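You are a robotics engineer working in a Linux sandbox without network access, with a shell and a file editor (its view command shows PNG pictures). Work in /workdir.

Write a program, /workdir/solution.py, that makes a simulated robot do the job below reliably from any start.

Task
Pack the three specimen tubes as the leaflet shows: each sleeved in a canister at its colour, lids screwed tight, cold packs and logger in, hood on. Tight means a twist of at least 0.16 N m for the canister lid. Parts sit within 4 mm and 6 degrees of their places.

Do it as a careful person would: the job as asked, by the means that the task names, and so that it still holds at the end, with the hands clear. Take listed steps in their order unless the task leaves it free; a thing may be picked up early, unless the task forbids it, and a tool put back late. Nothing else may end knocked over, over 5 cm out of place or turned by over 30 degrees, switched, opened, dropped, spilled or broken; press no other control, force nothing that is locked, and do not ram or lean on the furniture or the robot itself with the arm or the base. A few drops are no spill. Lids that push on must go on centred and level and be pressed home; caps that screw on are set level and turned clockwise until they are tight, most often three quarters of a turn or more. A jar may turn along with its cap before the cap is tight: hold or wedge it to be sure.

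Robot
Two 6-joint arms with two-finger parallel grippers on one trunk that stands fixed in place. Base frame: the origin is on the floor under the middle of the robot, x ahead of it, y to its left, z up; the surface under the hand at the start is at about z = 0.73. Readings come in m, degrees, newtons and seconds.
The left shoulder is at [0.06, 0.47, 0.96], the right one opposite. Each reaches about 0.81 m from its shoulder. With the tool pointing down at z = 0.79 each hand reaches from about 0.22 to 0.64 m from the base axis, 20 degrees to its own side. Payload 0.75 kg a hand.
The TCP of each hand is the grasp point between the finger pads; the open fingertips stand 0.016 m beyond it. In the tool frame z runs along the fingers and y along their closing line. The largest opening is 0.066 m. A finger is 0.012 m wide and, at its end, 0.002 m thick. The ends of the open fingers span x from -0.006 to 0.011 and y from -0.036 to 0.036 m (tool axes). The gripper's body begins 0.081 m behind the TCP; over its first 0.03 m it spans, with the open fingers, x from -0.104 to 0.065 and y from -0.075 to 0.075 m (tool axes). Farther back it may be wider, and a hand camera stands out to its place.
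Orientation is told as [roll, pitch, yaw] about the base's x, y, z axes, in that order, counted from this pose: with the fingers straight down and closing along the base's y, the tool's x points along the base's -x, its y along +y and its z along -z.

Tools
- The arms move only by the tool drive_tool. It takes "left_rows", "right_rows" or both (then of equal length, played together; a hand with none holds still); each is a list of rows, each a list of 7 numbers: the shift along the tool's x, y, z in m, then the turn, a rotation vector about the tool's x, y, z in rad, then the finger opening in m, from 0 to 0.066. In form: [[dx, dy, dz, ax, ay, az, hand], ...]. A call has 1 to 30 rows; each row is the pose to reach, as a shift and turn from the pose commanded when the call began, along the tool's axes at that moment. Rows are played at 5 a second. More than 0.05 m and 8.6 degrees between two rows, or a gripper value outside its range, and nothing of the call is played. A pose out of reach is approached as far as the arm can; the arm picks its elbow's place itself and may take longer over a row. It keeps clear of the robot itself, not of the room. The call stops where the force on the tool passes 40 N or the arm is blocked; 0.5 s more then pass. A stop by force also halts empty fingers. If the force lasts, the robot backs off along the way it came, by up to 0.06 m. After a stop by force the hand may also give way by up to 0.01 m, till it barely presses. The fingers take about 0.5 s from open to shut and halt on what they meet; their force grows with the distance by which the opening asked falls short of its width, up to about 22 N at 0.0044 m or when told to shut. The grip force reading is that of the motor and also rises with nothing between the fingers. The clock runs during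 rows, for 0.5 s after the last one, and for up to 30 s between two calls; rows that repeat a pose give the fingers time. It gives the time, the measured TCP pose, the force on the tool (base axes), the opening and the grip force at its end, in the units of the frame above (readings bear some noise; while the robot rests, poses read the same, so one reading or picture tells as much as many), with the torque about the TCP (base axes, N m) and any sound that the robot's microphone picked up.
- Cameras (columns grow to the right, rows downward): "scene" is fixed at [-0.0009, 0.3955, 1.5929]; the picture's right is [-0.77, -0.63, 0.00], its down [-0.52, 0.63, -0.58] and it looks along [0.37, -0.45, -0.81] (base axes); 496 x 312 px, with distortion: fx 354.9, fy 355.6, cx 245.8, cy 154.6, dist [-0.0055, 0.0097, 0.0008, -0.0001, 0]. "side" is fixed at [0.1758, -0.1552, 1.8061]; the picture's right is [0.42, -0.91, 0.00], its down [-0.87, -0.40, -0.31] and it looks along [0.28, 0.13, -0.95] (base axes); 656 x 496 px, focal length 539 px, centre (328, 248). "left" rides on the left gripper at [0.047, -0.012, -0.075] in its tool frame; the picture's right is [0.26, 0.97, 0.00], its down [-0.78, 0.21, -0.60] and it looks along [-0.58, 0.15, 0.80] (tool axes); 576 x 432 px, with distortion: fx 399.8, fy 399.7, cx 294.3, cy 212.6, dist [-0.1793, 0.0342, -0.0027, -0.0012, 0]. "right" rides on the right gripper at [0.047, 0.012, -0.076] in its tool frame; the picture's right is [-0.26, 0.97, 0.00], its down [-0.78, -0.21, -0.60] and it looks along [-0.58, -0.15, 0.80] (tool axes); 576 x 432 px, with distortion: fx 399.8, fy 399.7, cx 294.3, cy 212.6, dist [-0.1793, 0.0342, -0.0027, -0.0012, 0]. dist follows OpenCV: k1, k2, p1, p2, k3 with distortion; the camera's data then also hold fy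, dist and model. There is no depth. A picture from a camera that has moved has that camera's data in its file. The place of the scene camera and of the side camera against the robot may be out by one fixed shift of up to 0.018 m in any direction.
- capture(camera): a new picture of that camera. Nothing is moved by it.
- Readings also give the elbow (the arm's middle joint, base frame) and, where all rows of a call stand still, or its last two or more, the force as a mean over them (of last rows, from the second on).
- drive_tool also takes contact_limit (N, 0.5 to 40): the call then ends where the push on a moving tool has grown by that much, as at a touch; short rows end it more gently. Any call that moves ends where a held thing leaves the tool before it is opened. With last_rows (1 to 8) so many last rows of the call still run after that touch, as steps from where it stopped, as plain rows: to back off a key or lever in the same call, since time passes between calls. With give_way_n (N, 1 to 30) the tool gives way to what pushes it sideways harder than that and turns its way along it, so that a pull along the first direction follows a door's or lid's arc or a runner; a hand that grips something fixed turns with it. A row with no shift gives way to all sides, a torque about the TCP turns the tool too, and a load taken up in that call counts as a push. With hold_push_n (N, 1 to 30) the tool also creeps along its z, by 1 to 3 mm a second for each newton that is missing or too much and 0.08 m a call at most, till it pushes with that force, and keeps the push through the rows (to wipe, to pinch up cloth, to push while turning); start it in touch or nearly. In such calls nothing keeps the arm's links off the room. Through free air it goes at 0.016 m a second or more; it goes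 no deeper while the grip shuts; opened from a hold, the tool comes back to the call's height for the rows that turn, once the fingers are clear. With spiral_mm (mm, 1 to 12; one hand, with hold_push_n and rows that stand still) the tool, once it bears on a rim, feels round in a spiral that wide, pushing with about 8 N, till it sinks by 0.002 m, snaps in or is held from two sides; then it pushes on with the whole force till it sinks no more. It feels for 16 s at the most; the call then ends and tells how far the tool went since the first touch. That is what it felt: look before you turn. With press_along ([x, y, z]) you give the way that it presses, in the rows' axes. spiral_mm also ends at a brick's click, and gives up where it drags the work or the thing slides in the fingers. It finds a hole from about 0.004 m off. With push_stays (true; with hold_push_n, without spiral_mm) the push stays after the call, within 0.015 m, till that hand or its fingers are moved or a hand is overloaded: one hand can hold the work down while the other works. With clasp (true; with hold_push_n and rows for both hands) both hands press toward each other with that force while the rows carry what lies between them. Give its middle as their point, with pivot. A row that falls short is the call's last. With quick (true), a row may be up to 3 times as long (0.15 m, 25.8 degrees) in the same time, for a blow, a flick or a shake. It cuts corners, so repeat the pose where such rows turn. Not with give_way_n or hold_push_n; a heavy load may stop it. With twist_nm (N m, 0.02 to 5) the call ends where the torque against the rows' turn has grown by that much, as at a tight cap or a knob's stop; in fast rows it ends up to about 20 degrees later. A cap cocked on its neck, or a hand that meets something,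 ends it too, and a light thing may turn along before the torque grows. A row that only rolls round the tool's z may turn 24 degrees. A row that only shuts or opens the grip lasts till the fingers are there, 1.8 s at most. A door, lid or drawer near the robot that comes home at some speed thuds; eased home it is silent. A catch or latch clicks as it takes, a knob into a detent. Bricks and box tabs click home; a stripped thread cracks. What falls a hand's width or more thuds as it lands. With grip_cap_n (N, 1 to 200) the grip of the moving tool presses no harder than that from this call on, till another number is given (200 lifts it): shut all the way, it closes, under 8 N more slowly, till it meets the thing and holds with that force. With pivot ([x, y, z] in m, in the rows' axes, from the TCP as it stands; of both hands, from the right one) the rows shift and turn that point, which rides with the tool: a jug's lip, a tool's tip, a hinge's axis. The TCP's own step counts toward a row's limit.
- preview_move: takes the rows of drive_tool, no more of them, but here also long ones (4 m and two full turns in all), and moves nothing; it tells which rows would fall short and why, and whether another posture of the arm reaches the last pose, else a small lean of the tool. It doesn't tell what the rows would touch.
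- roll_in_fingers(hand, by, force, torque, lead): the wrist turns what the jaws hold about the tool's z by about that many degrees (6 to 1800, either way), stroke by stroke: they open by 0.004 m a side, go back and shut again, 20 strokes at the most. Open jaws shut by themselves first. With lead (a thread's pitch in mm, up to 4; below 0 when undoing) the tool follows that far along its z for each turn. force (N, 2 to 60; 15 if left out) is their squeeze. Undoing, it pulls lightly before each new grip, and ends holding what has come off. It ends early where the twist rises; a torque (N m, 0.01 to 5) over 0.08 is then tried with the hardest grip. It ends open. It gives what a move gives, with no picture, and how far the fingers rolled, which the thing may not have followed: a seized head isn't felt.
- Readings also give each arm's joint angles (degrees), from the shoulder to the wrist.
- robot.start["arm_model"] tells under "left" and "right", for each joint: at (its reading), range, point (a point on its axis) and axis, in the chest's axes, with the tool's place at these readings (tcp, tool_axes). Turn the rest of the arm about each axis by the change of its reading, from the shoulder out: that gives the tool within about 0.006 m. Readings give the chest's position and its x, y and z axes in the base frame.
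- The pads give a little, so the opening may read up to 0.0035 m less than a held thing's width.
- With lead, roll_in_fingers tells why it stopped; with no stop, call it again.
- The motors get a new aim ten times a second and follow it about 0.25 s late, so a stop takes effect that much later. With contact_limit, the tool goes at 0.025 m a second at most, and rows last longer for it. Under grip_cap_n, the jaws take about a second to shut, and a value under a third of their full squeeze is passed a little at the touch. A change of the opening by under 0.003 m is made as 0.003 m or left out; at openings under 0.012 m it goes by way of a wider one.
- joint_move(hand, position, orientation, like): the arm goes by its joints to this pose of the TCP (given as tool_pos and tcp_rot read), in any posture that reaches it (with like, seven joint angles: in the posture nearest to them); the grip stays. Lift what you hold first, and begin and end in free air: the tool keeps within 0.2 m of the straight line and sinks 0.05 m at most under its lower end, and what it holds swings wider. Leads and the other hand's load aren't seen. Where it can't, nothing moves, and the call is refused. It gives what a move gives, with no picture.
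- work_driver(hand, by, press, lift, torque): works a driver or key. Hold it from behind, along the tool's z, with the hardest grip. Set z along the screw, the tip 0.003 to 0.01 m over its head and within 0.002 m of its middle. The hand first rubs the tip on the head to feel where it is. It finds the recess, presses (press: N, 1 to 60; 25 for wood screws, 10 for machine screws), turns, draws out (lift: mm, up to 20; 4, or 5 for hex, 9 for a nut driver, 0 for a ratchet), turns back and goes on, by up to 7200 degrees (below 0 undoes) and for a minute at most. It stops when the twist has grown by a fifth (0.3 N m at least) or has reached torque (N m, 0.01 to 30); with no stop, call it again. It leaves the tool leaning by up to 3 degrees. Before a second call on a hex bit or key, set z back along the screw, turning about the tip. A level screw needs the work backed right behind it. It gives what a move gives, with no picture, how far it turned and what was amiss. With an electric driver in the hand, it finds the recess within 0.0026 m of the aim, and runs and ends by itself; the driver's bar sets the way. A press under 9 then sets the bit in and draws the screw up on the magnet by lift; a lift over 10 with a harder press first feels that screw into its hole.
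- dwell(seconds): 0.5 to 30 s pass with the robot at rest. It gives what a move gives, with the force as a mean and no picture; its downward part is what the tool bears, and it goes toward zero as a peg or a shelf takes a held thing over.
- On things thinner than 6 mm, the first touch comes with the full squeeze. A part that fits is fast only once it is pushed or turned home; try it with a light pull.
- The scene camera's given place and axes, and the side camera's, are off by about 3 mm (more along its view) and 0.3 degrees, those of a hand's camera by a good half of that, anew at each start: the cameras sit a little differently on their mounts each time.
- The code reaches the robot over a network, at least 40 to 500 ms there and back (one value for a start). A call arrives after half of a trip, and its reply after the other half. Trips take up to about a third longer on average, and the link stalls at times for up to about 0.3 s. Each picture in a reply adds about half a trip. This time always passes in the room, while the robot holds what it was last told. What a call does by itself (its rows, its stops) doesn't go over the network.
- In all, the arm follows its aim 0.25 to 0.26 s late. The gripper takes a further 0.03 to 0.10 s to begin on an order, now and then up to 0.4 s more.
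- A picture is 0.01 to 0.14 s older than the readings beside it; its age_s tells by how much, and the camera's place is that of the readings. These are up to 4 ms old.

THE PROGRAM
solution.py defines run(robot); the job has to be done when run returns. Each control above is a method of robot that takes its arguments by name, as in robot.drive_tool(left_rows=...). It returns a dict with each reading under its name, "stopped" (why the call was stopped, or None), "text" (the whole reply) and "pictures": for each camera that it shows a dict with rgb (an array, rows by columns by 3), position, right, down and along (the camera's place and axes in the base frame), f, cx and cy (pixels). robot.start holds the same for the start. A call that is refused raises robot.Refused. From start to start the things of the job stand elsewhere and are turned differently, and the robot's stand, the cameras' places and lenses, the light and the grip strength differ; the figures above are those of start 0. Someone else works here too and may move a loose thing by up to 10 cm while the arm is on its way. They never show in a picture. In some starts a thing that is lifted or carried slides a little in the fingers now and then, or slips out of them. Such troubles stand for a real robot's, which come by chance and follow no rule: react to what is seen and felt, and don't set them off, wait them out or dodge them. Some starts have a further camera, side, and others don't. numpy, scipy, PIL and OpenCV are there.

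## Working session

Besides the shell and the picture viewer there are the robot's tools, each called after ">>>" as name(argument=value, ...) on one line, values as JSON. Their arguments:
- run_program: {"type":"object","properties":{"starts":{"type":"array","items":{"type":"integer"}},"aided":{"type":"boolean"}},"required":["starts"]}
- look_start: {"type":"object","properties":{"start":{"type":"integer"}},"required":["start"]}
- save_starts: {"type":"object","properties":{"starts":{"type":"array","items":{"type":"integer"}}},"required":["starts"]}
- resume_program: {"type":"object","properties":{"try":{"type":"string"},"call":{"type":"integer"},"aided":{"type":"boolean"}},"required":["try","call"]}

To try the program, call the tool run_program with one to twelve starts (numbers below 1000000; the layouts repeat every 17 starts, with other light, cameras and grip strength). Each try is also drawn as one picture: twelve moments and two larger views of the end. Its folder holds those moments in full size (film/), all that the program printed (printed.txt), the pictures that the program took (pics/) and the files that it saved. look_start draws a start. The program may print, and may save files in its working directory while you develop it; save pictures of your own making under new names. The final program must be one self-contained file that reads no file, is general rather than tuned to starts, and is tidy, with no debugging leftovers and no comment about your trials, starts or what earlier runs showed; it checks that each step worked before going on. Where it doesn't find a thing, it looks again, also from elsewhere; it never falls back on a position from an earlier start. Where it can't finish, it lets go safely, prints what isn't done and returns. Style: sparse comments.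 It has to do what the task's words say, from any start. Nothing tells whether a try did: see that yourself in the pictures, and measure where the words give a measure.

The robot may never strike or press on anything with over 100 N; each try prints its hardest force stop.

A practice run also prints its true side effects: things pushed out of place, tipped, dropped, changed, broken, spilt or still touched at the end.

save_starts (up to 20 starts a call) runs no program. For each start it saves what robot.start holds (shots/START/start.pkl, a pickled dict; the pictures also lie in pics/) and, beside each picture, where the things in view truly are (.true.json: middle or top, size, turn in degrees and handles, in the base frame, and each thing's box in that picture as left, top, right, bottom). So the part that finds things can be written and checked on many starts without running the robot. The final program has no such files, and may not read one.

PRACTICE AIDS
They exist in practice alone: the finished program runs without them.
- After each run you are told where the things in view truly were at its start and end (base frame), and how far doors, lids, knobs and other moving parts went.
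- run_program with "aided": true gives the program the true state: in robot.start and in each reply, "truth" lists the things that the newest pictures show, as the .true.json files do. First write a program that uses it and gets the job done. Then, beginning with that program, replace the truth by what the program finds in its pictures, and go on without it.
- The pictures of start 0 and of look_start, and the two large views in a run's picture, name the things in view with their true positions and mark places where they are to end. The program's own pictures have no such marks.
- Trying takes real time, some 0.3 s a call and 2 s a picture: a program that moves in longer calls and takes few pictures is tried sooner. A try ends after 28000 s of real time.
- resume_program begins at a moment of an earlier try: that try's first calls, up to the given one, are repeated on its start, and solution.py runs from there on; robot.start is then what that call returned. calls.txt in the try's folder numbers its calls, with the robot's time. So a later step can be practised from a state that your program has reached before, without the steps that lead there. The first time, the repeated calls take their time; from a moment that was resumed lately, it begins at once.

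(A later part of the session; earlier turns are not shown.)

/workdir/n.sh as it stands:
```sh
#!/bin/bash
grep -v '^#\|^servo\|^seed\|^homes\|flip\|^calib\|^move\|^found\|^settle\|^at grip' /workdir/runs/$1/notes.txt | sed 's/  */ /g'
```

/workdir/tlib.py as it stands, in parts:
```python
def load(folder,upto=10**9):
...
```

>>> run_program(starts=[0,4,7,10,13], aided=true)

```text
start 0: the program ran to its end; ended at 2282 s after 851 calls; force stops 2, the hardest at 52 N; side effects: none; picture: runs/007_start0/film.png
truly, at the start (base frame, m): square canister middle [0.405, 0.3, 0.771], turned -90.0 degrees; absorbent sleeve middle [0.468, 0.313, 0.776], turned -30.0 degrees; red capped specimen tube middle [0.56, 0.22, 0.786], turned -90.0 degrees; square canister middle [0.405, 0.22, 0.771], turned -90.0 degrees; absorbent sleeve middle [0.506, 0.216, 0.776], turned 169.0 degrees; yellow capped specimen tube middle [0.56, 0.14, 0.786], turned -90.0 degrees; square canister middle [0.41, 0.106, 0.771], turned 117.0 degrees; absorbent sleeve middle [0.508, 0.145, 0.776], turned -124.0 degrees; green capped specimen tube middle [0.56, 0.3, 0.786], turned -90.0 degrees; slim cold pack middle [0.302, -0.413, 0.775], turned -90.0 degrees; slim cold pack middle [0.302, -0.297, 0.775], turned -90.0 degrees; slim cold pack middle [0.358, -0.413, 0.775], turned -90.0 degrees; slim cold pack middle [0.358, -0.297, 0.775], turned -90.0 degrees; temperature logger middle [0.3, -0.13, 0.776], turned -90.0 degrees; shipper hood middle [0.495, -0.365, 0.801], turned -90.0 degrees; canister lid middle [0.32, 0.3, 0.763], turned -90.0 degrees
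truly, at the end (base frame, m): square canister middle [0.424, -0.004, 0.799], turned 92.0 degrees; absorbent sleeve middle [0.425, -0.004, 0.808], turned -40.0 degrees; red capped specimen tube middle [0.426, -0.003, 0.82], turned -105.0 degrees; square canister middle [0.426, -0.081, 0.799], turned -88.0 degrees; absorbent sleeve middle [0.428, -0.081, 0.808], turned 171.0 degrees; yellow capped specimen tube middle [0.428, -0.08, 0.82], turned -111.0 degrees; square canister middle [0.428, -0.159, 0.799], turned 92.0 degrees; absorbent sleeve middle [0.429, -0.158, 0.808], turned 173.0 degrees; green capped specimen tube middle [0.429, -0.159, 0.82], turned -37.0 degrees; slim cold pack middle [0.302, -0.413, 0.775], turned -90.0 degrees; slim cold pack middle [0.302, -0.297, 0.775], turned -90.0 degrees; slim cold pack middle [0.358, -0.413, 0.775], turned -90.0 degrees; slim cold pack middle [0.358, -0.297, 0.775], turned -90.0 degrees; temperature logger middle [0.3, -0.13, 0.776], turned -90.0 degrees; shipper hood middle [0.495, -0.365, 0.801], turned -90.0 degrees; canister lid middle [0.32, 0.3, 0.763], turned -90.0 degrees
Stopped (stopped in row 8 (right hand): the force on the tool passed its limit at 52 N (the readings are from after the stop); the commanded pose is now the measured one). Not done: lids screwed tight, cold packs in, logger in, hood on.
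cpu 238 setbacks 15

start 4: the program ran to its end; ended at 1239 s after 629 calls; force stops 0; side effects: none; picture: runs/007_start4/film.png
truly, at the start (base frame, m): square canister middle [0.455, 0.3, 0.771], turned -90.0 degrees; absorbent sleeve middle [0.497, 0.405, 0.747], turned -1.0 degrees; red capped specimen tube middle [0.61, 0.22, 0.786], turned -90.0 degrees; square canister middle [0.48, 0.238, 0.771], turned -95.0 degrees; absorbent sleeve middle [0.549, 0.218, 0.776], turned -36.0 degrees; yellow capped specimen tube middle [0.61, 0.14, 0.786], turned -90.0 degrees; square canister middle [0.47, 0.108, 0.771], turned -111.0 degrees; absorbent sleeve middle [0.545, 0.137, 0.776], turned -74.0 degrees; green capped specimen tube middle [0.61, 0.3, 0.786], turned -90.0 degrees; slim cold pack middle [0.352, -0.413, 0.775], turned -90.0 degrees; slim cold pack middle [0.352, -0.297, 0.775], turned -90.0 degrees; slim cold pack middle [0.408, -0.413, 0.775], turned -90.0 degrees; slim cold pack middle [0.408, -0.297, 0.775], turned -90.0 degrees; temperature logger middle [0.35, -0.13, 0.776], turned -90.0 degrees; shipper hood middle [0.545, -0.365, 0.801], turned -90.0 degrees; canister lid middle [0.314, 0.308, 0.763], turned -45.0 degrees
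truly, at the end (base frame, m): square canister middle [0.386, 0.277, 0.771], turned -47.0 degrees; absorbent sleeve middle [0.497, 0.405, 0.747], turned -1.0 degrees; red capped specimen tube middle [0.61, 0.22, 0.786], turned -90.0 degrees; square canister middle [0.475, 0.239, 0.771], turned -83.0 degrees; absorbent sleeve middle [0.571, 0.116, 0.776], turned -120.0 degrees; yellow capped specimen tube middle [0.611, 0.141, 0.786], turned -90.0 degrees; square canister middle [0.504, -0.147, 0.787], turned -180.0 degrees; absorbent sleeve middle [0.544, 0.14, 0.776], turned -75.0 degrees; green capped specimen tube middle [0.61, 0.3, 0.786], turned -90.0 degrees; slim cold pack middle [0.352, -0.413, 0.775], turned -90.0 degrees; slim cold pack middle [0.352, -0.297, 0.775], turned -90.0 degrees; slim cold pack middle [0.408, -0.413, 0.775], turned -90.0 degrees; slim cold pack middle [0.408, -0.297, 0.775], turned -90.0 degrees; temperature logger middle [0.35, -0.13, 0.776], turned -90.0 degrees; shipper hood middle [0.545, -0.365, 0.801], turned -90.0 degrees; canister lid middle [0.314, 0.308, 0.763], turned -45.0 degrees
Stopped (the canister is no longer where it was). Not done: canisters in the pockets, sleeves in the canisters, tubes in the sleeves, lids screwed tight, cold packs in, logger in, hood on.
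cpu 156 setbacks 9

start 7: the program ran to its end; ended at 535 s after 228 calls; force stops 0; side effects: none; picture: runs/007_start7/film.png
truly, at the start (base frame, m): square canister middle [0.467, 0.438, 0.771], turned 22.0 degrees; absorbent sleeve middle [0.547, 0.405, 0.776], turned -118.0 degrees; red capped specimen tube middle [0.61, 0.32, 0.786], turned -90.0 degrees; square canister middle [0.455, 0.32, 0.771], turned -90.0 degrees; absorbent sleeve middle [0.519, 0.314, 0.776], turned -83.0 degrees; yellow capped specimen tube middle [0.61, 0.24, 0.786], turned -90.0 degrees; square canister middle [0.474, 0.215, 0.771], turned -112.0 degrees; absorbent sleeve middle [0.562, 0.221, 0.776], turned 147.0 degrees; green capped specimen tube middle [0.61, 0.4, 0.786], turned -90.0 degrees; slim cold pack middle [0.379, -0.384, 0.771], turned 6.0 degrees; slim cold pack middle [0.312, -0.24, 0.771], turned -89.0 degrees; slim cold pack middle [0.408, -0.313, 0.775], turned -90.0 degrees; slim cold pack middle [0.408, -0.197, 0.775], turned -90.0 degrees; temperature logger middle [0.35, -0.03, 0.776], turned -90.0 degrees; shipper hood middle [0.545, -0.265, 0.801], turned -90.0 degrees; canister lid middle [0.323, 0.391, 0.763], turned -161.0 degrees
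truly, at the end (base frame, m): square canister middle [0.504, 0.107, 0.787], turned 0.0 degrees; absorbent sleeve middle [0.504, 0.106, 0.796], turned -163.0 degrees; red capped specimen tube middle [0.503, 0.107, 0.808], turned -120.0 degrees; square canister middle [0.505, 0.03, 0.787], turned 180.0 degrees; absorbent sleeve middle [0.505, 0.03, 0.796], turned -96.0 degrees; yellow capped specimen tube middle [0.505, 0.031, 0.808], turned -104.0 degrees; square canister middle [0.505, -0.049, 0.787], turned 90.0 degrees; absorbent sleeve middle [0.505, -0.05, 0.796], turned 87.0 degrees; green capped specimen tube middle [0.505, -0.05, 0.808], turned -105.0 degrees; slim cold pack middle [0.379, -0.384, 0.771], turned 6.0 degrees; slim cold pack middle [0.312, -0.24, 0.771], turned -89.0 degrees; slim cold pack middle [0.408, -0.313, 0.775], turned -90.0 degrees; slim cold pack middle [0.408, -0.197, 0.775], turned -90.0 degrees; temperature logger middle [0.35, -0.03, 0.776], turned -90.0 degrees; shipper hood middle [0.545, -0.265, 0.801], turned -90.0 degrees; canister lid middle [0.323, 0.391, 0.763], turned -161.0 degrees
Stopped (out of the right arm's reach). Not done: lids screwed tight, cold packs in, logger in, hood on.
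cpu 50 setbacks 3

start 10: the program ran to its end; ended at 898 s after 320 calls; force stops 0; side effects: none; picture: runs/007_start10/film.png
truly, at the start (base frame, m): square canister middle [0.461, 0.37, 0.771], turned 142.0 degrees; absorbent sleeve middle [0.535, 0.35, 0.776], turned -90.0 degrees; red capped specimen tube middle [0.61, 0.27, 0.786], turned -90.0 degrees; square canister middle [0.438, 0.287, 0.771], turned -112.0 degrees; absorbent sleeve middle [0.535, 0.27, 0.776], turned -90.0 degrees; yellow capped specimen tube middle [0.61, 0.19, 0.786], turned -90.0 degrees; square canister middle [0.455, 0.19, 0.771], turned -90.0 degrees; absorbent sleeve middle [0.552, 0.215, 0.776], turned -121.0 degrees; green capped specimen tube middle [0.61, 0.35, 0.786], turned -90.0 degrees; slim cold pack middle [0.321, -0.424, 0.771], turned 126.0 degrees; slim cold pack middle [0.316, -0.252, 0.771], turned -79.0 degrees; slim cold pack middle [0.408, -0.363, 0.775], turned -90.0 degrees; slim cold pack middle [0.408, -0.247, 0.775], turned -90.0 degrees; temperature logger middle [0.35, -0.08, 0.776], turned -90.0 degrees; shipper hood middle [0.545, -0.315, 0.801], turned -90.0 degrees; canister lid middle [0.348, 0.359, 0.763], turned 56.0 degrees
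truly, at the end (base frame, m): square canister middle [0.525, 0.05, 0.794], turned 173.0 degrees; absorbent sleeve middle [0.524, 0.051, 0.803], turned -126.0 degrees; red capped specimen tube middle [0.524, 0.052, 0.815], turned -129.0 degrees; square canister middle [0.515, -0.029, 0.794], turned -97.0 degrees; absorbent sleeve middle [0.513, -0.029, 0.803], turned -101.0 degrees; yellow capped specimen tube middle [0.511, -0.028, 0.815], turned -112.0 degrees; square canister middle [0.506, -0.107, 0.794], turned 83.0 degrees; absorbent sleeve middle [0.504, -0.108, 0.803], turned 110.0 degrees; green capped specimen tube middle [0.502, -0.108, 0.815], turned -73.0 degrees; slim cold pack middle [0.321, -0.424, 0.771], turned 126.0 degrees; slim cold pack middle [0.316, -0.252, 0.771], turned -79.0 degrees; slim cold pack middle [0.408, -0.363, 0.775], turned -90.0 degrees; slim cold pack middle [0.408, -0.247, 0.775], turned -90.0 degrees; temperature logger middle [0.35, -0.08, 0.776], turned -90.0 degrees; shipper hood middle [0.522, -0.329, 0.801], turned -90.0 degrees; canister lid middle [0.348, 0.359, 0.763], turned 56.0 degrees
Stopped (stopped in row 14 (right hand): the held thing left the tool; the commanded pose is now the measured one). Not done: lids screwed tight, cold packs in, logger in, hood on.
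cpu 65 setbacks 3

start 13: the program ran to its end; ended at 1321 s after 415 calls; force stops 0; side effects: none; picture: runs/007_start13/film.png
truly, at the start (base frame, m): square canister middle [0.455, 0.3, 0.771], turned -90.0 degrees; absorbent sleeve middle [0.549, 0.284, 0.776], turned -170.0 degrees; red capped specimen tube middle [0.61, 0.22, 0.786], turned -90.0 degrees; square canister middle [0.462, 0.21, 0.771], turned -43.0 degrees; absorbent sleeve middle [0.535, 0.22, 0.776], turned -90.0 degrees; yellow capped specimen tube middle [0.61, 0.14, 0.786], turned -90.0 degrees; square canister middle [0.455, 0.14, 0.771], turned -90.0 degrees; absorbent sleeve middle [0.54, 0.115, 0.776], turned -160.0 degrees; green capped specimen tube middle [0.61, 0.3, 0.786], turned -90.0 degrees; slim cold pack middle [0.352, -0.413, 0.775], turned -90.0 degrees; slim cold pack middle [0.352, -0.297, 0.775], turned -90.0 degrees; slim cold pack middle [0.408, -0.413, 0.775], turned -90.0 degrees; slim cold pack middle [0.408, -0.297, 0.775], turned -90.0 degrees; temperature logger middle [0.35, -0.13, 0.776], turned -90.0 degrees; shipper hood middle [0.545, -0.365, 0.801], turned -90.0 degrees; canister lid middle [0.353, 0.3, 0.763], turned 159.0 degrees
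truly, at the end (base frame, m): square canister middle [0.554, -0.017, 0.794], turned -106.0 degrees; absorbent sleeve middle [0.552, -0.017, 0.803], turned 144.0 degrees; red capped specimen tube middle [0.551, -0.017, 0.815], turned -122.0 degrees; square canister middle [0.533, -0.092, 0.794], turned 164.0 degrees; absorbent sleeve middle [0.531, -0.092, 0.803], turned -89.0 degrees; yellow capped specimen tube middle [0.531, -0.092, 0.815], turned -93.0 degrees; square canister middle [0.511, -0.166, 0.794], turned 164.0 degrees; absorbent sleeve middle [0.509, -0.166, 0.803], turned 158.0 degrees; green capped specimen tube middle [0.507, -0.165, 0.815], turned -61.0 degrees; slim cold pack middle [0.352, -0.413, 0.775], turned -90.0 degrees; slim cold pack middle [0.352, -0.297, 0.775], turned -90.0 degrees; slim cold pack middle [0.408, -0.413, 0.775], turned -90.0 degrees; slim cold pack middle [0.408, -0.297, 0.775], turned -90.0 degrees; temperature logger middle [0.35, -0.13, 0.776], turned -90.0 degrees; shipper hood middle [0.543, -0.375, 0.801], turned -91.0 degrees; canister lid middle [0.353, 0.3, 0.763], turned 159.0 degrees
Stopped (stopped in row 15 (right hand): the held thing left the tool; the commanded pose is now the measured one). Not done: lids screwed tight, cold packs in, logger in, hood on.
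cpu 184 setbacks 7
```

```bash
cd /workdir && ./n.sh 007_start7 | tail -40; echo; ./n.sh 007_start10 | sed -n '/STEP lids/,$p' | cut -c1-200 | head -70
```

```text
measure green tube 2 0.39 193 [ 1.4 -1. -0.6 -0.2 0.1 0. ] (1.6 -80.7 163.2 | yaw -105.0 tilt 0.2)
 down to 57 miss [ 1.05 -0.56 0.51] [-2.3 4.7 -1.7] None
 down to 8 miss [-0.35 -1.08 1.79] [-2.6 4.7 -1.9] None
left green tube 0.73 101 [-0.3 0.2 -0.1 -0.4 0. -0.1]
plan yellow tube 1.1 goal
pick yellow tube left 0.73 87 [-1.2 1. 0.6 0.1 0.4 0. ] (103.6 211.0 56.6 | yaw -90.0 tilt 0.4) tilt 21
grasp yellow tube 16.9
measure yellow tube 1 0.67 115 [-0.6 0.3 0.4 0.5 -0.8 -0.1] (102.9 210.5 101.2 | yaw -90.3 tilt 0.7)
plan yellow tube 0.8 held goal
put yellow tube left 2 (-0.1 0.9 86.0 | yaw -105.0 tilt 0.0) rise 8 tilt 21
 inside (0.0 1.1 65.2 | yaw -15.0 tilt 0.7)
measure yellow tube 2 0.6 164 [ 1. -0.6 -0.2 -0.7 -1.2 -0. ] (0.7 -1.0 161.8 | yaw -105.1 tilt 1.6)
 down to 57 miss [-0.07 -0.03 1.13] [ 5.5 -5.3 -0.1] None
 down to 8 miss [-0.48 -0.22 0.31] [ 2.5 -2.2 0.3] None
left yellow tube 0.75 88 [-0.1 0.2 -0.2 0.2 0.1 -0.1]
plan red tube 0.8 goal
pick red tube left 0.76 66 [-0.9 0.7 0.3 -0. 0.2 0. ] (103.8 290.6 56.3 | yaw -89.9 tilt 0.2) tilt 7
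grasp red tube 16.9
measure red tube 1 0.67 95 [-0.4 0.4 0.4 0.8 -0.2 -0.1] (103.7 290.3 101.8 | yaw -90.0 tilt 0.9)
plan red tube 0.3 held goal
put red tube left 2 (-1.2 77.4 82.0 | yaw -120.0 tilt 0.0) rise 4 tilt 7
 inside (-1.1 77.5 65.2 | yaw -44.9 tilt 0.1)
measure red tube 2 0.61 152 [ 1.3 -1. -1.2 -0.6 -0.7 0. ] (-0.2 75.0 159.5 | yaw -120.0 tilt 1.0)
 down to 57 miss [-0.15 -0.2 1.29] [ 3. -1.8 -1.1] None
 down to 4 miss [0.32 0.55 1.1 ] [ 6.6 -5.5 0.8] None
left red tube 0.79 88 [-1.1 0. -0.4 0.3 -0.6 -0.1]
STEP lids screwed tight
plan lid 2.0 goal
pick lid left 0.73 114 [ 0.6 0.3 -0.8 -0.2 -0.1 -0.1] (-186.8 204.0 32.2 | yaw -1.6 tilt 0.3) tilt 42
grasp lid 49.2
measure lid 1 0.77 147 [ 0.1 -0.5 -0.2 0.4 0.8 0.1] (-186.4 202.8 52.1 | yaw -1.6 tilt 0.4)
plan lid 1.6 held goal
put lid left 2 (-0.5 -77.9 106.8 | yaw 180.0 tilt 0.0) rise 0 tilt 41
 inside (-0.6 -79.0 56.2 | yaw -89.5 tilt 0.2)
measure lid 2 0.73 228 [-0.5 0.2 0.7 1.2 0.3 -0.3] (-1.2 -78.0 163.3 | yaw 179.6 tilt 1.3)
 down to 0 miss [-1.06 -1.74 -1.47] [-3.3 5.6 -1.7] None
left lid 0.7 237 [ 0.8 0.4 0.9 0.7 0.6 -0. ]
SETBACK out of the right arm's reach
SETBACK out of the right arm's reach
SETBACK out of the right arm's reach

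STEP lids screwed tight
plan lid 0.9 goal
pick lid right 0.73 134 [ 1.4 1.2 -0.5 0.8 -0.1 -0.1] (-191.2 208.9 32.5 | yaw 0.0 tilt 0.8) tilt 35
grasp lid 49.4
measure lid 1 0.64 199 [-0.5 0.2 2.7 -1.5 -0.7 0.2] (-190.1 208.9 52.6 | yaw 0.1 tilt 1.0)
plan lid 0.5 held goal
put lid right 2 (-0.9 -78.3 106.8 | yaw -60.0 tilt 0.0) rise 0 tilt 36
 inside (-0.9 -78.3 56.5 | yaw 180.0 tilt 0.8)
measure lid 2 0.64 265 [-0.3 0.3 -0.9 1. -0.8 -0.2] (-1.5 -77.8 161.3 | yaw -60.2 tilt 1.4)
 down to 0 miss [-1.2 -0.86 -2.26] [1.5 1.2 1. ] None
left lid 0.7 200 [ 1.3 0.7 0.9 -0.3 -0.3 0. ]
stroke right tilt 0 150 50.2 [ 4.5 -6.4 -1. ] [-0.19 -0.09 0.05] None
stroke right tilt 0 299 49.7 [ 3.5 -5.5 -0.9] [ 0.07 -0.08 0.03] None
stroke right tilt 0 449 49.7 [ 4.5 -3.8 -0.2] [0.04 0. 0.03] None
stroke right tilt 0 599 49.7 [ 4. -4.8 -1.2] [-0.45 0.29 0.06] None
stroke right tilt 0 748 49.7 [ 8.6 -10.7 -0.8] [ 0.07 -0.21 0.26] None
stroke right tilt 0 853 20.5 [18.8 -8.8 9. ] [0.13 0.21 0.12] stopped in row 19 (right hand): the held thing left the tool; the commanded pose is now the measured one
lid (-2.9 -79.7 105.9 | yaw -60.0 tilt 2.0)
SETBACK stopped in row 19 (right hand): the held thing left the tool; the commanded pose is now the measured one
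stroke right tilt 0 83 8.4 [18.1 -3.2 15.9] [-0.04 0.02 -0.02] stopped in row 15 (right hand): the held thing left the tool; the commanded pose is now the measured one
lid (-4.7 -80.8 108.2 | yaw -60.2 tilt 4.1)
SETBACK stopped in row 15 (right hand): the held thing left the tool; the commanded pose is now the measured one
stroke right tilt 0 71 38.6 [14.9 -2.9 9.3] [-0.12 0.05 -0.06] stopped in row 14 (right hand): the held thing left the tool; the commanded pose is now the measured one
lid (-4.4 -81.4 110.0 | yaw -60.2 tilt 3.6)
SETBACK stopped in row 14 (right hand): the held thing left the tool; the commanded pose is now the measured one
```

View /workdir/runs/007_start10/film.png

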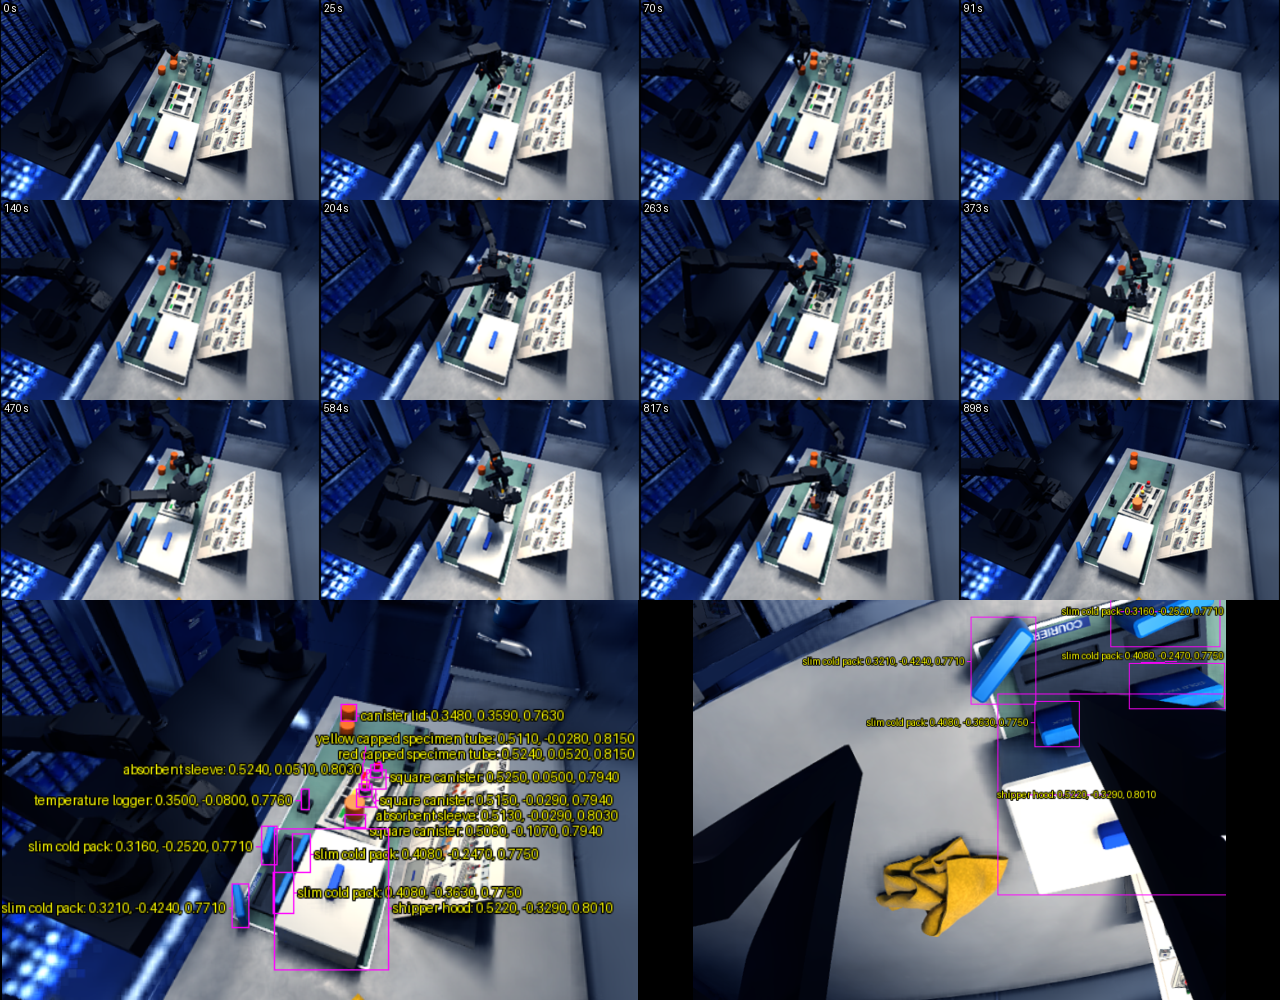

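```bash
cd /workdir && ls runs/007_start10/pics | tail -5; ls runs/007_start13/pics | tail -4; ls runs/007_start0/pics | tail -4; ls runs/007_start10/film; cat mont.py; ./n.sh 007_start13 | sed -n '/STEP lids/,$p' | cut -c1-150 | head -40; ./n.sh 007_start0 | sed -n '/STEP lids/,$p' | cut -c1-150 | grep 'stroke\|^lid\|SETB' | head -60
```

```text
353_right.png
358_right.json
358_right.png
364_right.json
364_right.png
459_right.json
459_right.png
467_right.json
467_right.png
909_right.json
909_right.png
913_right.json
913_right.png
00_0s.png
01_25s.png
02_70s.png
03_91s.png
04_140s.png
05_204s.png
06_263s.png
07_373s.png
08_470s.png
09_584s.png
10_817s.png
11_898s.png
import sys,cv2,numpy as np
out=sys.argv[1]; n=int(sys.argv[2]); s=float(sys.argv[3]); ims=[]
for f in sys.argv[4:]:
    im=cv2.imread(f); im=cv2.resize(im,(int(576*s),int(432*s)),interpolation=cv2.INTER_AREA if s<1 else cv2.INTER_CUBIC)
    cv2.putText(im,f.split('/')[-1][:-4],(5,16),0,0.5,(0,255,255),1); ims.append(im)
while len(ims)%n: ims.append(ims[0]*0)
cv2.imwrite(out,np.vstack([np.hstack(ims[i:i+n]) for i in range(0,len(ims),n)]))
STEP lids screwed tight
plan lid 0.0 goal
pick lid right 0.72 119 [ 1.3 0.4 -1.3 -1.1 0.6 -0.1] (-144.8 101.4 31.8 | yaw -0.9 tilt 1.2) tilt 7
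grasp lid 51.0
measure lid 1 0.6 226 [ 0. -0.8 0.5 1.7 -1.1 -0.1] (-145.2 100.9 54.5 | yaw -0.9 tilt 1.1)
plan lid 0.0 held goal
put lid right 2 (-0.1 -77.8 106.8 | yaw -30.0 tilt 0.0) rise 0 tilt 5
 inside (-0.2 -77.9 56.0 | yaw -90.1 tilt 0.6)
measure lid 2 0.52 293 [-0.2 -0.1 0.1 0.2 0. 0.1] (-1.5 -76.8 161.7 | yaw -29.8 tilt 0.5)
 down to 0 miss [-0.7 0.18 -1.27] [-3.3 -2.5 -1.2] None
left lid 0.59 217 [ 0.3 -0.4 0.2 -0.4 -0. -0.1]
stroke right tilt 0 150 50.7 [ 3.5 -5. -1.5] [0. 0.07 0.01] None
stroke right tilt 0 300 50.7 [ 3.5 -3.9 -1.4] [0.07 0. 0.08] None
stroke right tilt 0 450 51.0 [ 4.8 -3.6 -2.2] [ 0.03 -0.05 0.06] None
stroke right tilt 0 600 51.0 [ 4.1 -4.8 -1.2] [-0.04 0.04 0.06] None
stroke right tilt 0 747 49.6 [ 5.4 -3.2 -1.2] [-0.15 0.06 0.5 ] None
stroke right tilt 0 876 11.9 [ 20. -15.8 8.9] [-0.07 0.07 -0.03] stopped in row 23 (right hand): the held thing left the tool; the commanded pose is n
lid (-4.8 -80.1 106.0 | yaw -30.1 tilt 2.8)
SETBACK stopped in row 23 (right hand): the held thing left the tool; the commanded pose is now the measured one
stroke right tilt 0 145 0.0 [ 25.1 -23.5 11.2] [ 0.09 0.04 -0.01] stopped in row 25 (right hand): the held thing left the tool; the commanded pose is 
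lid (-3.4 -80.9 110.5 | yaw -30.1 tilt 2.8)
SETBACK stopped in row 25 (right hand): the held thing left the tool; the commanded pose is now the measured one
stroke right tilt 0 81 14.6 [22.8 -7.7 8.1] [-0.01 0.04 -0.01] stopped in row 15 (right hand): the held thing left the tool; the commanded pose is now
lid (-1.4 -83.4 101.7 | yaw -30.1 tilt 2.5)
SETBACK stopped in row 15 (right hand): the held thing left the tool; the commanded pose is now the measured one
stroke right tilt 0 150 51.0 [ 2.7 -4. -0.7] [ 0.09 -0.1 0.03] None
stroke right tilt 0 300 51.0 [ 4.2 -4.5 -1.3] [-0.09 0.12 0.07] None
stroke right tilt 0 450 51.0 [ 4.1 -5.9 -0.9] [-0.09 0.13 0.06] None
stroke right tilt 0 600 51.0 [ 4.3 -5.4 -1.2] [ 0.03 -0.03 0.01] None
stroke right tilt 0 747 50.0 [ 4.8 -4.8 -1.5] [-0.12 0.19 0.53] None
stroke right tilt 0 870 12.5 [ 21.8 -14.5 9.6] [ 0.04 -0.05 -0.01] stopped in row 22 (right hand): the held thing left the tool; the commanded pose is
lid (-0.7 -76.8 100.9 | yaw -15.0 tilt 1.4)
SETBACK stopped in row 22 (right hand): the held thing left the tool; the commanded pose is now the measured one
stroke right tilt 0 147 50.0 [ 5. -5.5 -4.1] [ 0.05 -0.01 0.49] None
stroke right tilt 0 293 49.8 [ 5.1 -6.3 -4.8] [ 0. -0.18 0.51] None
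stroke right tilt 0 440 50.0 [ 4.5 -5.6 -4.6] [ 0.14 -0.09 0.48] None
stroke right tilt 0 587 50.0 [ 4.7 -5.9 -4.9] [ 0.12 -0.03 0.46] None
stroke right tilt 0 737 45.7 [ 12.3 -11.8 -1.3] [ 0. -0.07 0.15] None
stroke right tilt 0 884 50.0 [ 5.7 -5.8 -3.8] [-0.09 -0.03 0.48] None
lid (0.1 -78.3 100.5 | yaw -15.3 tilt 1.1)
stroke right tilt 0 31 50.5 [ 0.7 3.5 -0.9] [ 0.07 -0.06 0.7 ] None
stroke right tilt 0 62 50.5 [ 1.3 -0.8 -1.7] [0.13 0.07 0.74] None
lid (0.5 -77.2 100.6 | yaw -15.2 tilt 1.2)
stroke right tilt 0 31 50.5 [ 0.7 -0.4 -1.1] [ 0.14 -0.05 0.68] None
stroke right tilt 0 62 50.5 [ 1. -0. -2.1] [0.14 0.02 0.74] None
lid (0.7 -77.1 101.0 | yaw -15.1 tilt 1.7)
stroke right tilt 0 31 50.5 [ 1.8 -0.8 -2.3] [ 0.12 -0.02 0.77] None
stroke right tilt 0 62 50.5 [ 0.5 -0.6 -2.5] [-0.09 0.42 0.75] None
lid (0.8 -76.8 100.7 | yaw -15.1 tilt 1.2)
stroke right tilt 0 31 50.5 [-0.3 3.4 -2.2] [ 0.17 -0.15 0.7 ] None
stroke right tilt 0 62 50.5 [-0.6 3.2 -2.9] [ 0.17 -0.14 0.72] None
lid (0.0 -78.2 100.6 | yaw -15.0 tilt 1.2)
stroke right tilt 0 31 50.5 [ 1.5 4.8 -1.6] [ 0.11 -0.02 0.71] None
stroke right tilt 0 62 50.5 [ 0.4 4. -1.5] [0.01 0.09 0.66] None
lid (-0.2 -78.1 100.9 | yaw -15.1 tilt 1.4)
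stroke right tilt 0 31 50.5 [ 0.9 -0.2 -1.7] [0.09 0.09 0.72] None
stroke right tilt 0 65 47.0 [ 1.2 -6.4 -2.1] [0.12 0.22 0.41] None
lid (0.9 -78.0 100.2 | yaw -15.1 tilt 1.4)
stroke right tilt 0 31 50.5 [ 0.1 -0. -1.8] [0.06 0. 0.72] None
stroke right tilt 0 62 50.5 [-0.3 4.6 -1.8] [ 0.07 -0.03 0.73] None
lid (-0.2 -78.1 100.5 | yaw -15.2 tilt 1.2)
stroke right tilt 0 150 50.8 [-3.9 4.3 3.4] [ 0.08 -0.08 -0.02] None
stroke right tilt 0 300 50.5 [-6. 5.2 2.4] [ 0.1 -0.13 0. ] None
stroke right tilt 0 450 50.5 [-5.3 5.3 3.2] [ 0.12 -0.09 0.02] None
stroke right tilt 0 600 50.5 [-5.1 4.7 3.5] [ 0.15 -0.13 -0.03] None
stroke right tilt 0 750 50.5 [-4. 4.8 4.1] [ 0.1 -0.1 -0.02] None
stroke right tilt 0 901 50.5 [-3.2 4.3 3.7] [-0.13 0.12 0.01] None
lid (0.2 -78.4 106.2 | yaw -15.1 tilt 1.0)
stroke right tilt 0 150 50.8 [ 4. -5.6 -1. ] [-0.28 0.28 0.05] None
stroke right tilt 0 300 50.8 [ 2.9 -4. -1.2] [-0.22 0.25 0. ] None
stroke right tilt 0 450 50.8 [ 3.4 -3.8 -1. ] [-0.26 0.24 0.03] None
stroke right tilt 0 599 50.8 [ 4. -4.3 -0.9] [-0.18 0.15 0.03] None
stroke right tilt 0 746 49.8 [ 1.6 -1.7 -2.1] [-0.15 0.18 0.4 ] None
stroke right tilt 0 889 6.3 [ 21.4 -17.6 7.4] [-0.05 0.1 -0.07] stopped in row 25 (right hand): the held thing left the tool; the commanded pose is no
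lid (-0.9 -78.1 102.1 | yaw -15.2 tilt 0.6)
SETBACK stopped in row 25 (right hand): the held thing left the tool; the commanded pose is now the measured one
stroke right tilt 0 148 18.5 [-10.6 14.1 2.3] [-0.12 -0.33 -0.06] None
stroke right tilt 1 258 0.0 [ 8.9 -7.1 0.2] [-0.08 0.13 0.01] stopped in row 20 (right hand): the held thing left the tool; the commanded pose is now 
lid (-0.1 -77.3 100.3 | yaw -15.3 tilt 1.5)
SETBACK stopped in row 20 (right hand): the held thing left the tool; the commanded pose is now the measured one
SETBACK stopped in row 8 (right hand): the force on the tool passed its limit at 52 N (the readings are from after the stop); the commanded pose is no
```

```bash
cd /workdir && cat x3.py | head -80; python - <<'E'
import pickle,glob,numpy as np
np.set_printoptions(precision=3,suppress=True,linewidth=200)
for f in sorted(glob.glob('runs/00[56]_start*/log.pkl')):
    st,log=pickle.load(open(f,'rb'))
    for i,(n,k,r) in enumerate(log):
        if 'twist_nm' in k:
            h='left' if 'left_rows' in k else 'right'; rows=np.array(k[h+'_rows'])
            print(f[5:15],i+1,k['twist_nm'],len(rows),rows[0][3:6],rows[-1][3:6],r[h+'_moment'],r[h+'_grip_force'],(r['stopped'] or '')[:60])
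E
```

```text
def main(robot):
    J = Packer(robot); J.survey(); tray = J.sight.tray
    c = J.bring(CANISTER, Goal(seat(POCKETS[1], CANISTER, TRAY_FLOOR), .035, .012, tray))
    o = np.array([t['centre'] for t in robot.start['truth'] if 'logger' in t['name']][0]) - (-.155, -.06, .046)
    tl = np.array([t['centre'] for t in robot.start['truth'] if 'lid' in t['name']][0]) - o
    lid = J.bring(LID, Goal(seat(c.at[:2] / MM, LID, 80), .042, 0, c, snug=.011), lambda p: norm(p.at - tl))
    for squeeze, twist in [(8, .25)] * 5 + [(8, 2), (12, 2), (16, 2), (200, 2)]:
        arm, tools = J.planner.stroke(lid); arm.opening = FULL_OPEN
        J.move(arm, arm.solve(shifted(tools[0], .03 * EZ))); pic = J.sight.look(arm); T = lid.T
        m = J.sight.merit(lid, [pic], SEATED); tr = [(t['centre'], t['yaw'], t['tilt']) for t in robot.log[-1][2].get('truth', []) if 'lid' in t['name']]
        tools = shifted(tools, (lid.at - T[:3, 3]) * (1, 1, 0)); arm.settle(tools[0]); arm.set_fingers(0, squeeze); w = arm.width; R0 = arm.tool(); m0 = arm.moment
        st = arm.play(arm.solve(shifted(tools, -.004 * EZ)), twist_nm=twist); rep = robot.log[-1][2]
        note('STROKE', squeeze, twist, arm.name, 'tilt %.0f' % (between(tools[0][:3, 2], -EZ) / DEG), len(tools) * 6 - 6, 'before z %.1f' % (lid.at[2] / MM), tr, 'w %.1f g %.1f' % (w / MM, rep[arm.name + '_grip_force']), mmdeg(gap(arm.tool(), R0)), m0, arm.moment, st, [l for l in rep['text'].split('\n') if not l.startswith(('left_', 'right_', 'chest', 'clock'))])
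        arm.set_fingers(FULL_OPEN); arm.glide(shifted(arm.tool(), .03 * EZ))
    for p in sorted(SLOTS, key=lambda p: -p[1])[:2]:
        J.bring(PACK, Goal(seat(p, PACK, TRAY_FLOOR, ACROSS), .035, .02, tray, True), lambda p: abs(p.T[2, 2]))
    J.bring(LOGGER, Goal(seat(LOGGER_SLOT, LOGGER, TRAY_FLOOR, ACROSS), .035, .02, tray))
    hood = [p for p in J.sight.parts if p.kind is HOOD][0]
    if hood.T[1, 0] > 0: hood.T = hood.T @ pose(R=rz(math.pi))
    J.bring(HOOD, Goal(seat((0, 0), HOOD, LEDGE, ACROSS), .09, 0, tray, snug=.015))
    for a in J.arms: J.park(a)
run = recorded(main)
006_start0 90 0.25 28 [-0.019  0.007 -0.001] [0.004 0.    2.618] [0.0, 0.12, -0.01] 6.7 
006_start0 98 0.25 28 [-0.019  0.005  0.003] [ 0.004 -0.     2.618] [-0.13, 0.13, 0.03] 6.9 
006_start0 106 0.25 28 [-0.02   0.005  0.002] [0.004 0.    2.618] [0.07, -0.05, 0.03] 6.8 
006_start0 115 0.25 28 [-0.005  0.002 -0.001] [0.004 0.    2.618] [-0.08, 0.12, 0.05] 6.2 
006_start0 123 0.25 28 [-0.019  0.005  0.006] [ 0.004 -0.     2.618] [-0.02, 0.1, -0.07] 9.1 stopped in row 25 (right hand): the torque grew by the amoun
006_start0 132 2 28 [-0.019  0.007  0.005] [ 0.004 -0.     2.618] [-0.02, 0.09, 0.18] 7.2 
006_start0 141 2 28 [-0.019  0.007  0.002] [0.004 0.    2.618] [-0.3, 0.04, 0.33] 11.0 
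006_start0 149 2 28 [-0.019  0.004 -0.001] [ 0.004 -0.     2.618] [0.0, 0.15, -0.01] 0.2 stopped in row 24 (right hand): the held thing left the tool
006_start0 158 2 28 [-0.019  0.005 -0.005] [0.004 0.    2.618] [-0.04, -0.28, -0.05] 19.7 
006_start2 115 0.25 28 [-0.01   0.003 -0.005] [ 0.004 -0.     2.618] [0.14, -0.11, 0.01] 6.3 
006_start2 124 0.25 28 [-0.018  0.004 -0.002] [ 0.004 -0.     2.618] [0.05, -0.08, 0.0] 6.5 
006_start2 134 0.25 28 [-0.019  0.004 -0.005] [ 0.004 -0.     2.618] [0.02, 0.0, 0.03] 7.5 
006_start2 143 0.25 28 [-0.019  0.004 -0.004] [ 0.004 -0.     2.618] [0.08, -0.03, 0.04] 6.7 
006_start2 151 0.25 28 [-0.02   0.005  0.006] [ 0.004 -0.     2.618] [0.05, -0.01, 0.3] 8.1 
006_start2 161 2 28 [-0.019  0.004 -0.005] [ 0.004 -0.001  2.618] [0.07, -0.03, 0.16] 5.7 
006_start2 170 2 28 [-0.018  0.004  0.001] [ 0.004 -0.     2.618] [0.0, 0.02, -0.01] 4.3 stopped in row 27 (right hand): the held thing left the tool
006_start2 181 2 28 [-0.019  0.004  0.001] [ 0.004 -0.001  2.618] [-0.05, 0.2, -0.02] 21.9 stopped in row 22 (right hand): the held thing left the tool
006_start2 191 2 28 [-0.019  0.004  0.   ] [ 0.004 -0.     2.618] [-0.04, 0.1, -0.01] 19.7 stopped in row 18 (right hand): the held thing left the tool
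006_start9 91 0.25 27 [-0.013  0.001  0.002] [0.604 0.012 2.429] [0.03, 0.09, 0.03] 6.7 
006_start9 99 0.25 27 [-0.02   0.007  0.001] [0.604 0.011 2.428] [0.11, -0.18, 0.08] 5.6 
006_start9 109 0.25 27 [-0.02   0.003  0.006] [0.604 0.012 2.428] [0.09, -0.08, 0.04] 5.5 
006_start9 118 0.25 27 [-0.018  0.007  0.004] [0.604 0.011 2.428] [0.13, -0.2, 0.11] 7.0 
006_start9 127 0.25 27 [-0.018  0.002  0.009] [0.604 0.011 2.428] [0.15, -0.17, 0.12] 6.5 
006_start9 135 2 27 [-0.016  0.002  0.003] [0.604 0.011 2.427] [0.05, -0.09, 0.25] 6.9 
006_start9 144 2 27 [-0.019  0.002  0.007] [0.604 0.011 2.427] [-0.07, 0.18, -0.1] 1.2 stopped in row 25 (right hand): the held thing left the tool
006_start9 154 2 27 [-0.019  0.002  0.002] [0.604 0.011 2.427] [-0.05, 0.03, -0.02] 21.5 stopped in row 23 (right hand): the held thing left the tool
006_start9 165 2 27 [-0.017  0.002  0.004] [0.603 0.011 2.427] [-0.22, 0.13, -0.07] 21.4 stopped in row 20 (right hand): the held thing left the tool
```

```bash
cd /workdir && python mont.py v/a.png 2 1 runs/007_start10/pics/364_right.png runs/007_start13/pics/467_right.png runs/007_start0/pics/909_right.png runs/007_start0/pics/913_right.png
```

```text
(no output)
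```

View /workdir/v/a.png

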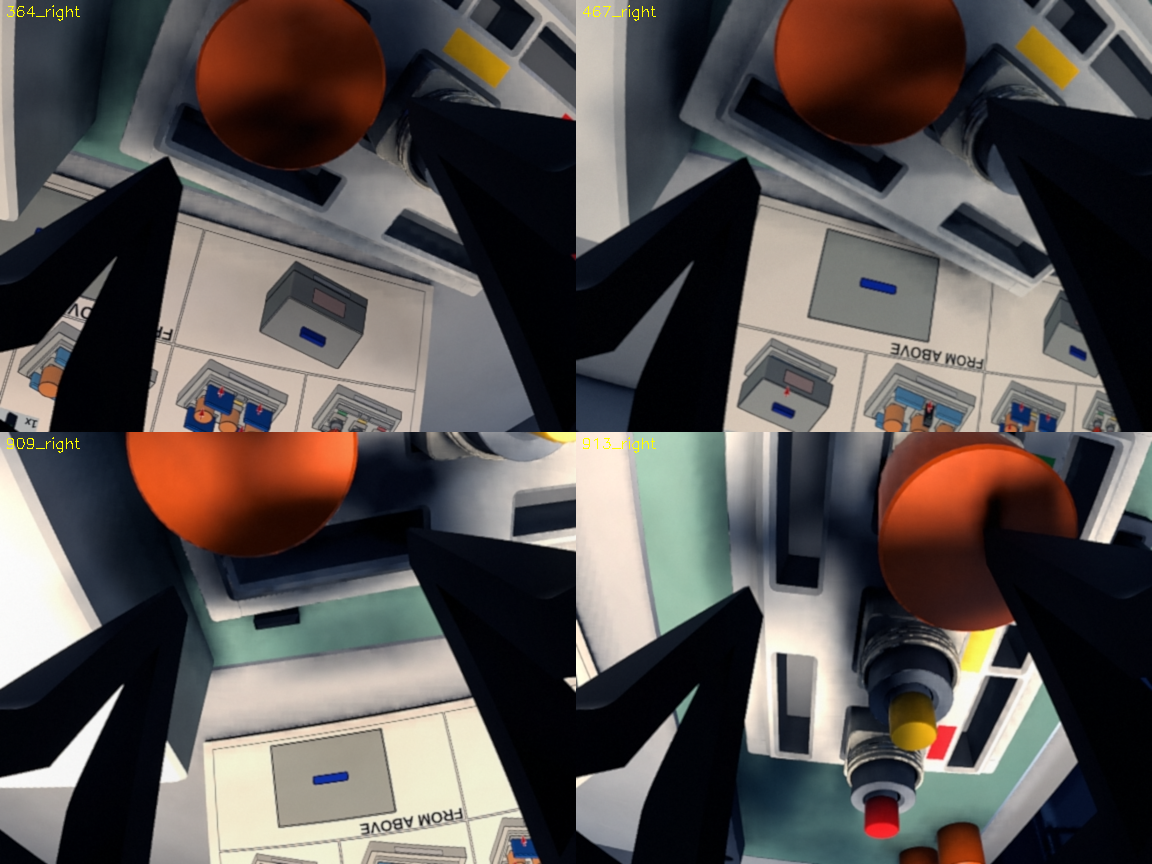

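```bash
cd /workdir && python - <<'E'
import pickle,glob,numpy as np
np.set_printoptions(precision=3,suppress=True,linewidth=200)
st,log=pickle.load(open('runs/007_start0/log.pkl','rb'))
c=0
for i,(n,k,r) in enumerate(log):
    if 'twist_nm' in k:
        c+=1
        h='left' if 'left_rows' in k else 'right'; rows=np.array(k[h+'_rows'])
        if c in (5,16,22,23):
            print(i+1,{a:b for a,b in k.items() if 'rows' not in a},len(rows)); print(rows[:4]); print(rows[-3:]); 
            print('before',log[i-1][2][h+'_moment'],log[i-1][2][h+'_joint angles'],log[i-1][2]['clock']); print(r['text'][:1200] if c==22 else (r[h+'_moment'],r[h+'_grip_force'],r['clock']))
st,log=pickle.load(open('runs/006_start0/log.pkl','rb'))
n,k,r=log[122]; print(np.array(k['right_rows'])[:4]); print(log[121][2]['right_moment'],r['text'][:600])
E
```

```text
628 {'twist_nm': 0.26} 28
[[ 0.003  0.002  0.014 -0.017  0.009 -0.004  0.   ]
 [ 0.001 -0.     0.01  -0.011  0.004  0.111  0.   ]
 [ 0.001 -0.001  0.01  -0.01   0.004  0.216  0.   ]
 [ 0.001 -0.001  0.01  -0.01   0.005  0.32   0.   ]]
[[ 0.005 -0.002 -0.002  0.003 -0.016  2.624  0.   ]
 [ 0.005 -0.002 -0.002  0.003 -0.016  2.624  0.   ]
 [ 0.004 -0.001  0.004  0.003  0.     2.617  0.   ]]
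before [0.07, -0.09, 0.01] [39.0, 39.0, 0.0, 71.5, 0.4, 71.6, -73.4] 1621.2
([-0.12, 0.19, 0.53], 12.7, 1627.7)
688 {'twist_nm': 0.26} 9
[[ 0.    -0.001  0.01  -0.008 -0.001 -0.001  0.   ]
 [ 0.001 -0.     0.01  -0.011  0.004  0.111  0.   ]
 [ 0.001 -0.001  0.01  -0.01   0.004  0.216  0.   ]
 [ 0.001 -0.001  0.01  -0.01   0.005  0.32   0.   ]]
[[ 0.002 -0.002  0.01  -0.009  0.007  0.635  0.   ]
 [ 0.002 -0.002  0.01  -0.009  0.007  0.635  0.   ]
 [ 0.    -0.002  0.004  0.001 -0.     0.628  0.   ]]
before [0.08, -0.02, 0.02] [38.9, 39.4, 0.0, 72.2, 0.1, 70.3, -73.4] 1813.1
([0.14, 0.02, 0.74], 21.3, 1815.7)
726 {'twist_nm': 0.26} 9
[[ 0.001  0.003  0.014 -0.02   0.002  0.008  0.   ]
 [ 0.001 -0.     0.011 -0.012  0.004  0.111  0.   ]
 [ 0.001 -0.     0.011 -0.011  0.005  0.216  0.   ]
 [ 0.001 -0.001  0.011 -0.011  0.005  0.32   0.   ]]
[[ 0.002 -0.001  0.011 -0.01   0.007  0.635  0.   ]
 [ 0.002 -0.001  0.011 -0.01   0.007  0.635  0.   ]
 [ 0.    -0.002  0.004  0.001 -0.     0.628  0.   ]]
before [0.01, -0.05, -0.04] [38.9, 39.4, 0.0, 72.2, 0.0, 70.2, -73.6] 1893.8
clock: 1896.9
left_tool_pos: [0.4642, 0.034, 0.9345]
left_tcp_rot: [2.2, -25.0, -107.2]
left_wrist_force: [-0.2, 0.3, -0.5]
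left_moment: [-0.03, 0.01, 0.0]
left_width: 0.066
left_grip_force: 0.2
left_joint angles: [39.9, 43.8, 0.0, 50.0, 22.8, 75.1, -70.6]
left_elbow: [0.2519, 0.309, 1.1348]
right_tool_pos: [0.4565, -0.1464, 0.8421]
right_tcp_rot: [0.9, 1.0, 81.4]
right_wrist_force: [4.5, 3.7, 1.5]
right_moment: [0.01, 0.09, 0.66]
right_width: 0.0505
right_grip_force: 21.3
right_joint angles: [39.2, 39.8, 0.0, 71.8, -0.1, 69.8, -42.1]
right_elbow: [0.244, -0.3201, 1.1521]
right joints allow a turn about the tool's z of: [210.0, -130.0]
chest position: [0.0, -0.0001, 0.96]
chest axes: [[1.0, 0.0, 0.0], [0.0, 1.0, -0.0001], [0.0, 0.0001, 1.0]]
stops so far: 1, the hardest at 43 N
734 {'twist_nm': 0.26} 9
[[ 0.001  0.003  0.014 -0.02   0.002  0.008  0.   ]
 [ 0.001 -0.     0.011 -0.012  0.004  0.111  0.   ]
 [ 0.001 -0.     0.011 -0.011  0.005  0.216  0.   ]
 [ 0.001 -0.001  0.011 -0.011  0.005  0.32   0.   ]]
[[ 0.002 -0.001  0.011 -0.01   0.007  0.635  0.   ]
 [ 0.002 -0.001  0.011 -0.01   0.007  0.635  0.   ]
 [ 0.    -0.002  0.004  0.001 -0.     0.628  0.   ]]
before [0.11, -0.1, -0.05] [38.8, 39.3, 0.0, 72.3, 0.2, 70.3, -73.6] 1910.7
([0.09, 0.09, 0.72], 21.9, 1914.2)
[[ 0.002  0.002  0.016 -0.019  0.005  0.006  0.   ]
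 [ 0.001  0.     0.011 -0.012  0.005  0.109  0.   ]
 [ 0.001 -0.     0.011 -0.012  0.005  0.214  0.   ]
 [ 0.001 -0.     0.011 -0.012  0.006  0.319  0.   ]]
[-0.05, 0.11, 0.0] clock: 354.2
left_tool_pos: [0.2603, 0.4303, 1.0804]
left_tcp_rot: [0.1, 0.0, 0.1]
left_wrist_force: [-0.1, -0.4, 0.2]
left_moment: [0.01, 0.02, 0.0]
left_width: 0.0655
left_grip_force: 0.0
left_joint angles: [11.3, -29.1, 0.0, 113.5, -0.1, 95.7, 11.4]
left_elbow: [-0.0319, 0.4881, 1.2509]
right_tool_pos: [0.4614, -0.0756, 0.8463]
right_tcp_rot: [-1.3, 0.6, -15.4]
right_wrist_force: [2.3, 1.8, 0.2]
right_moment: [-0.02, 0.1, -0.07]
right_width: 0.0508
right_grip_force: 9.1
right_joint angles: [44.5, 51.8, 0.0, 48.4, -0.1, 81.3, 59.9]
right_elbow: [0.2538, -0.2792, 1.099]
right joints allow a t
```

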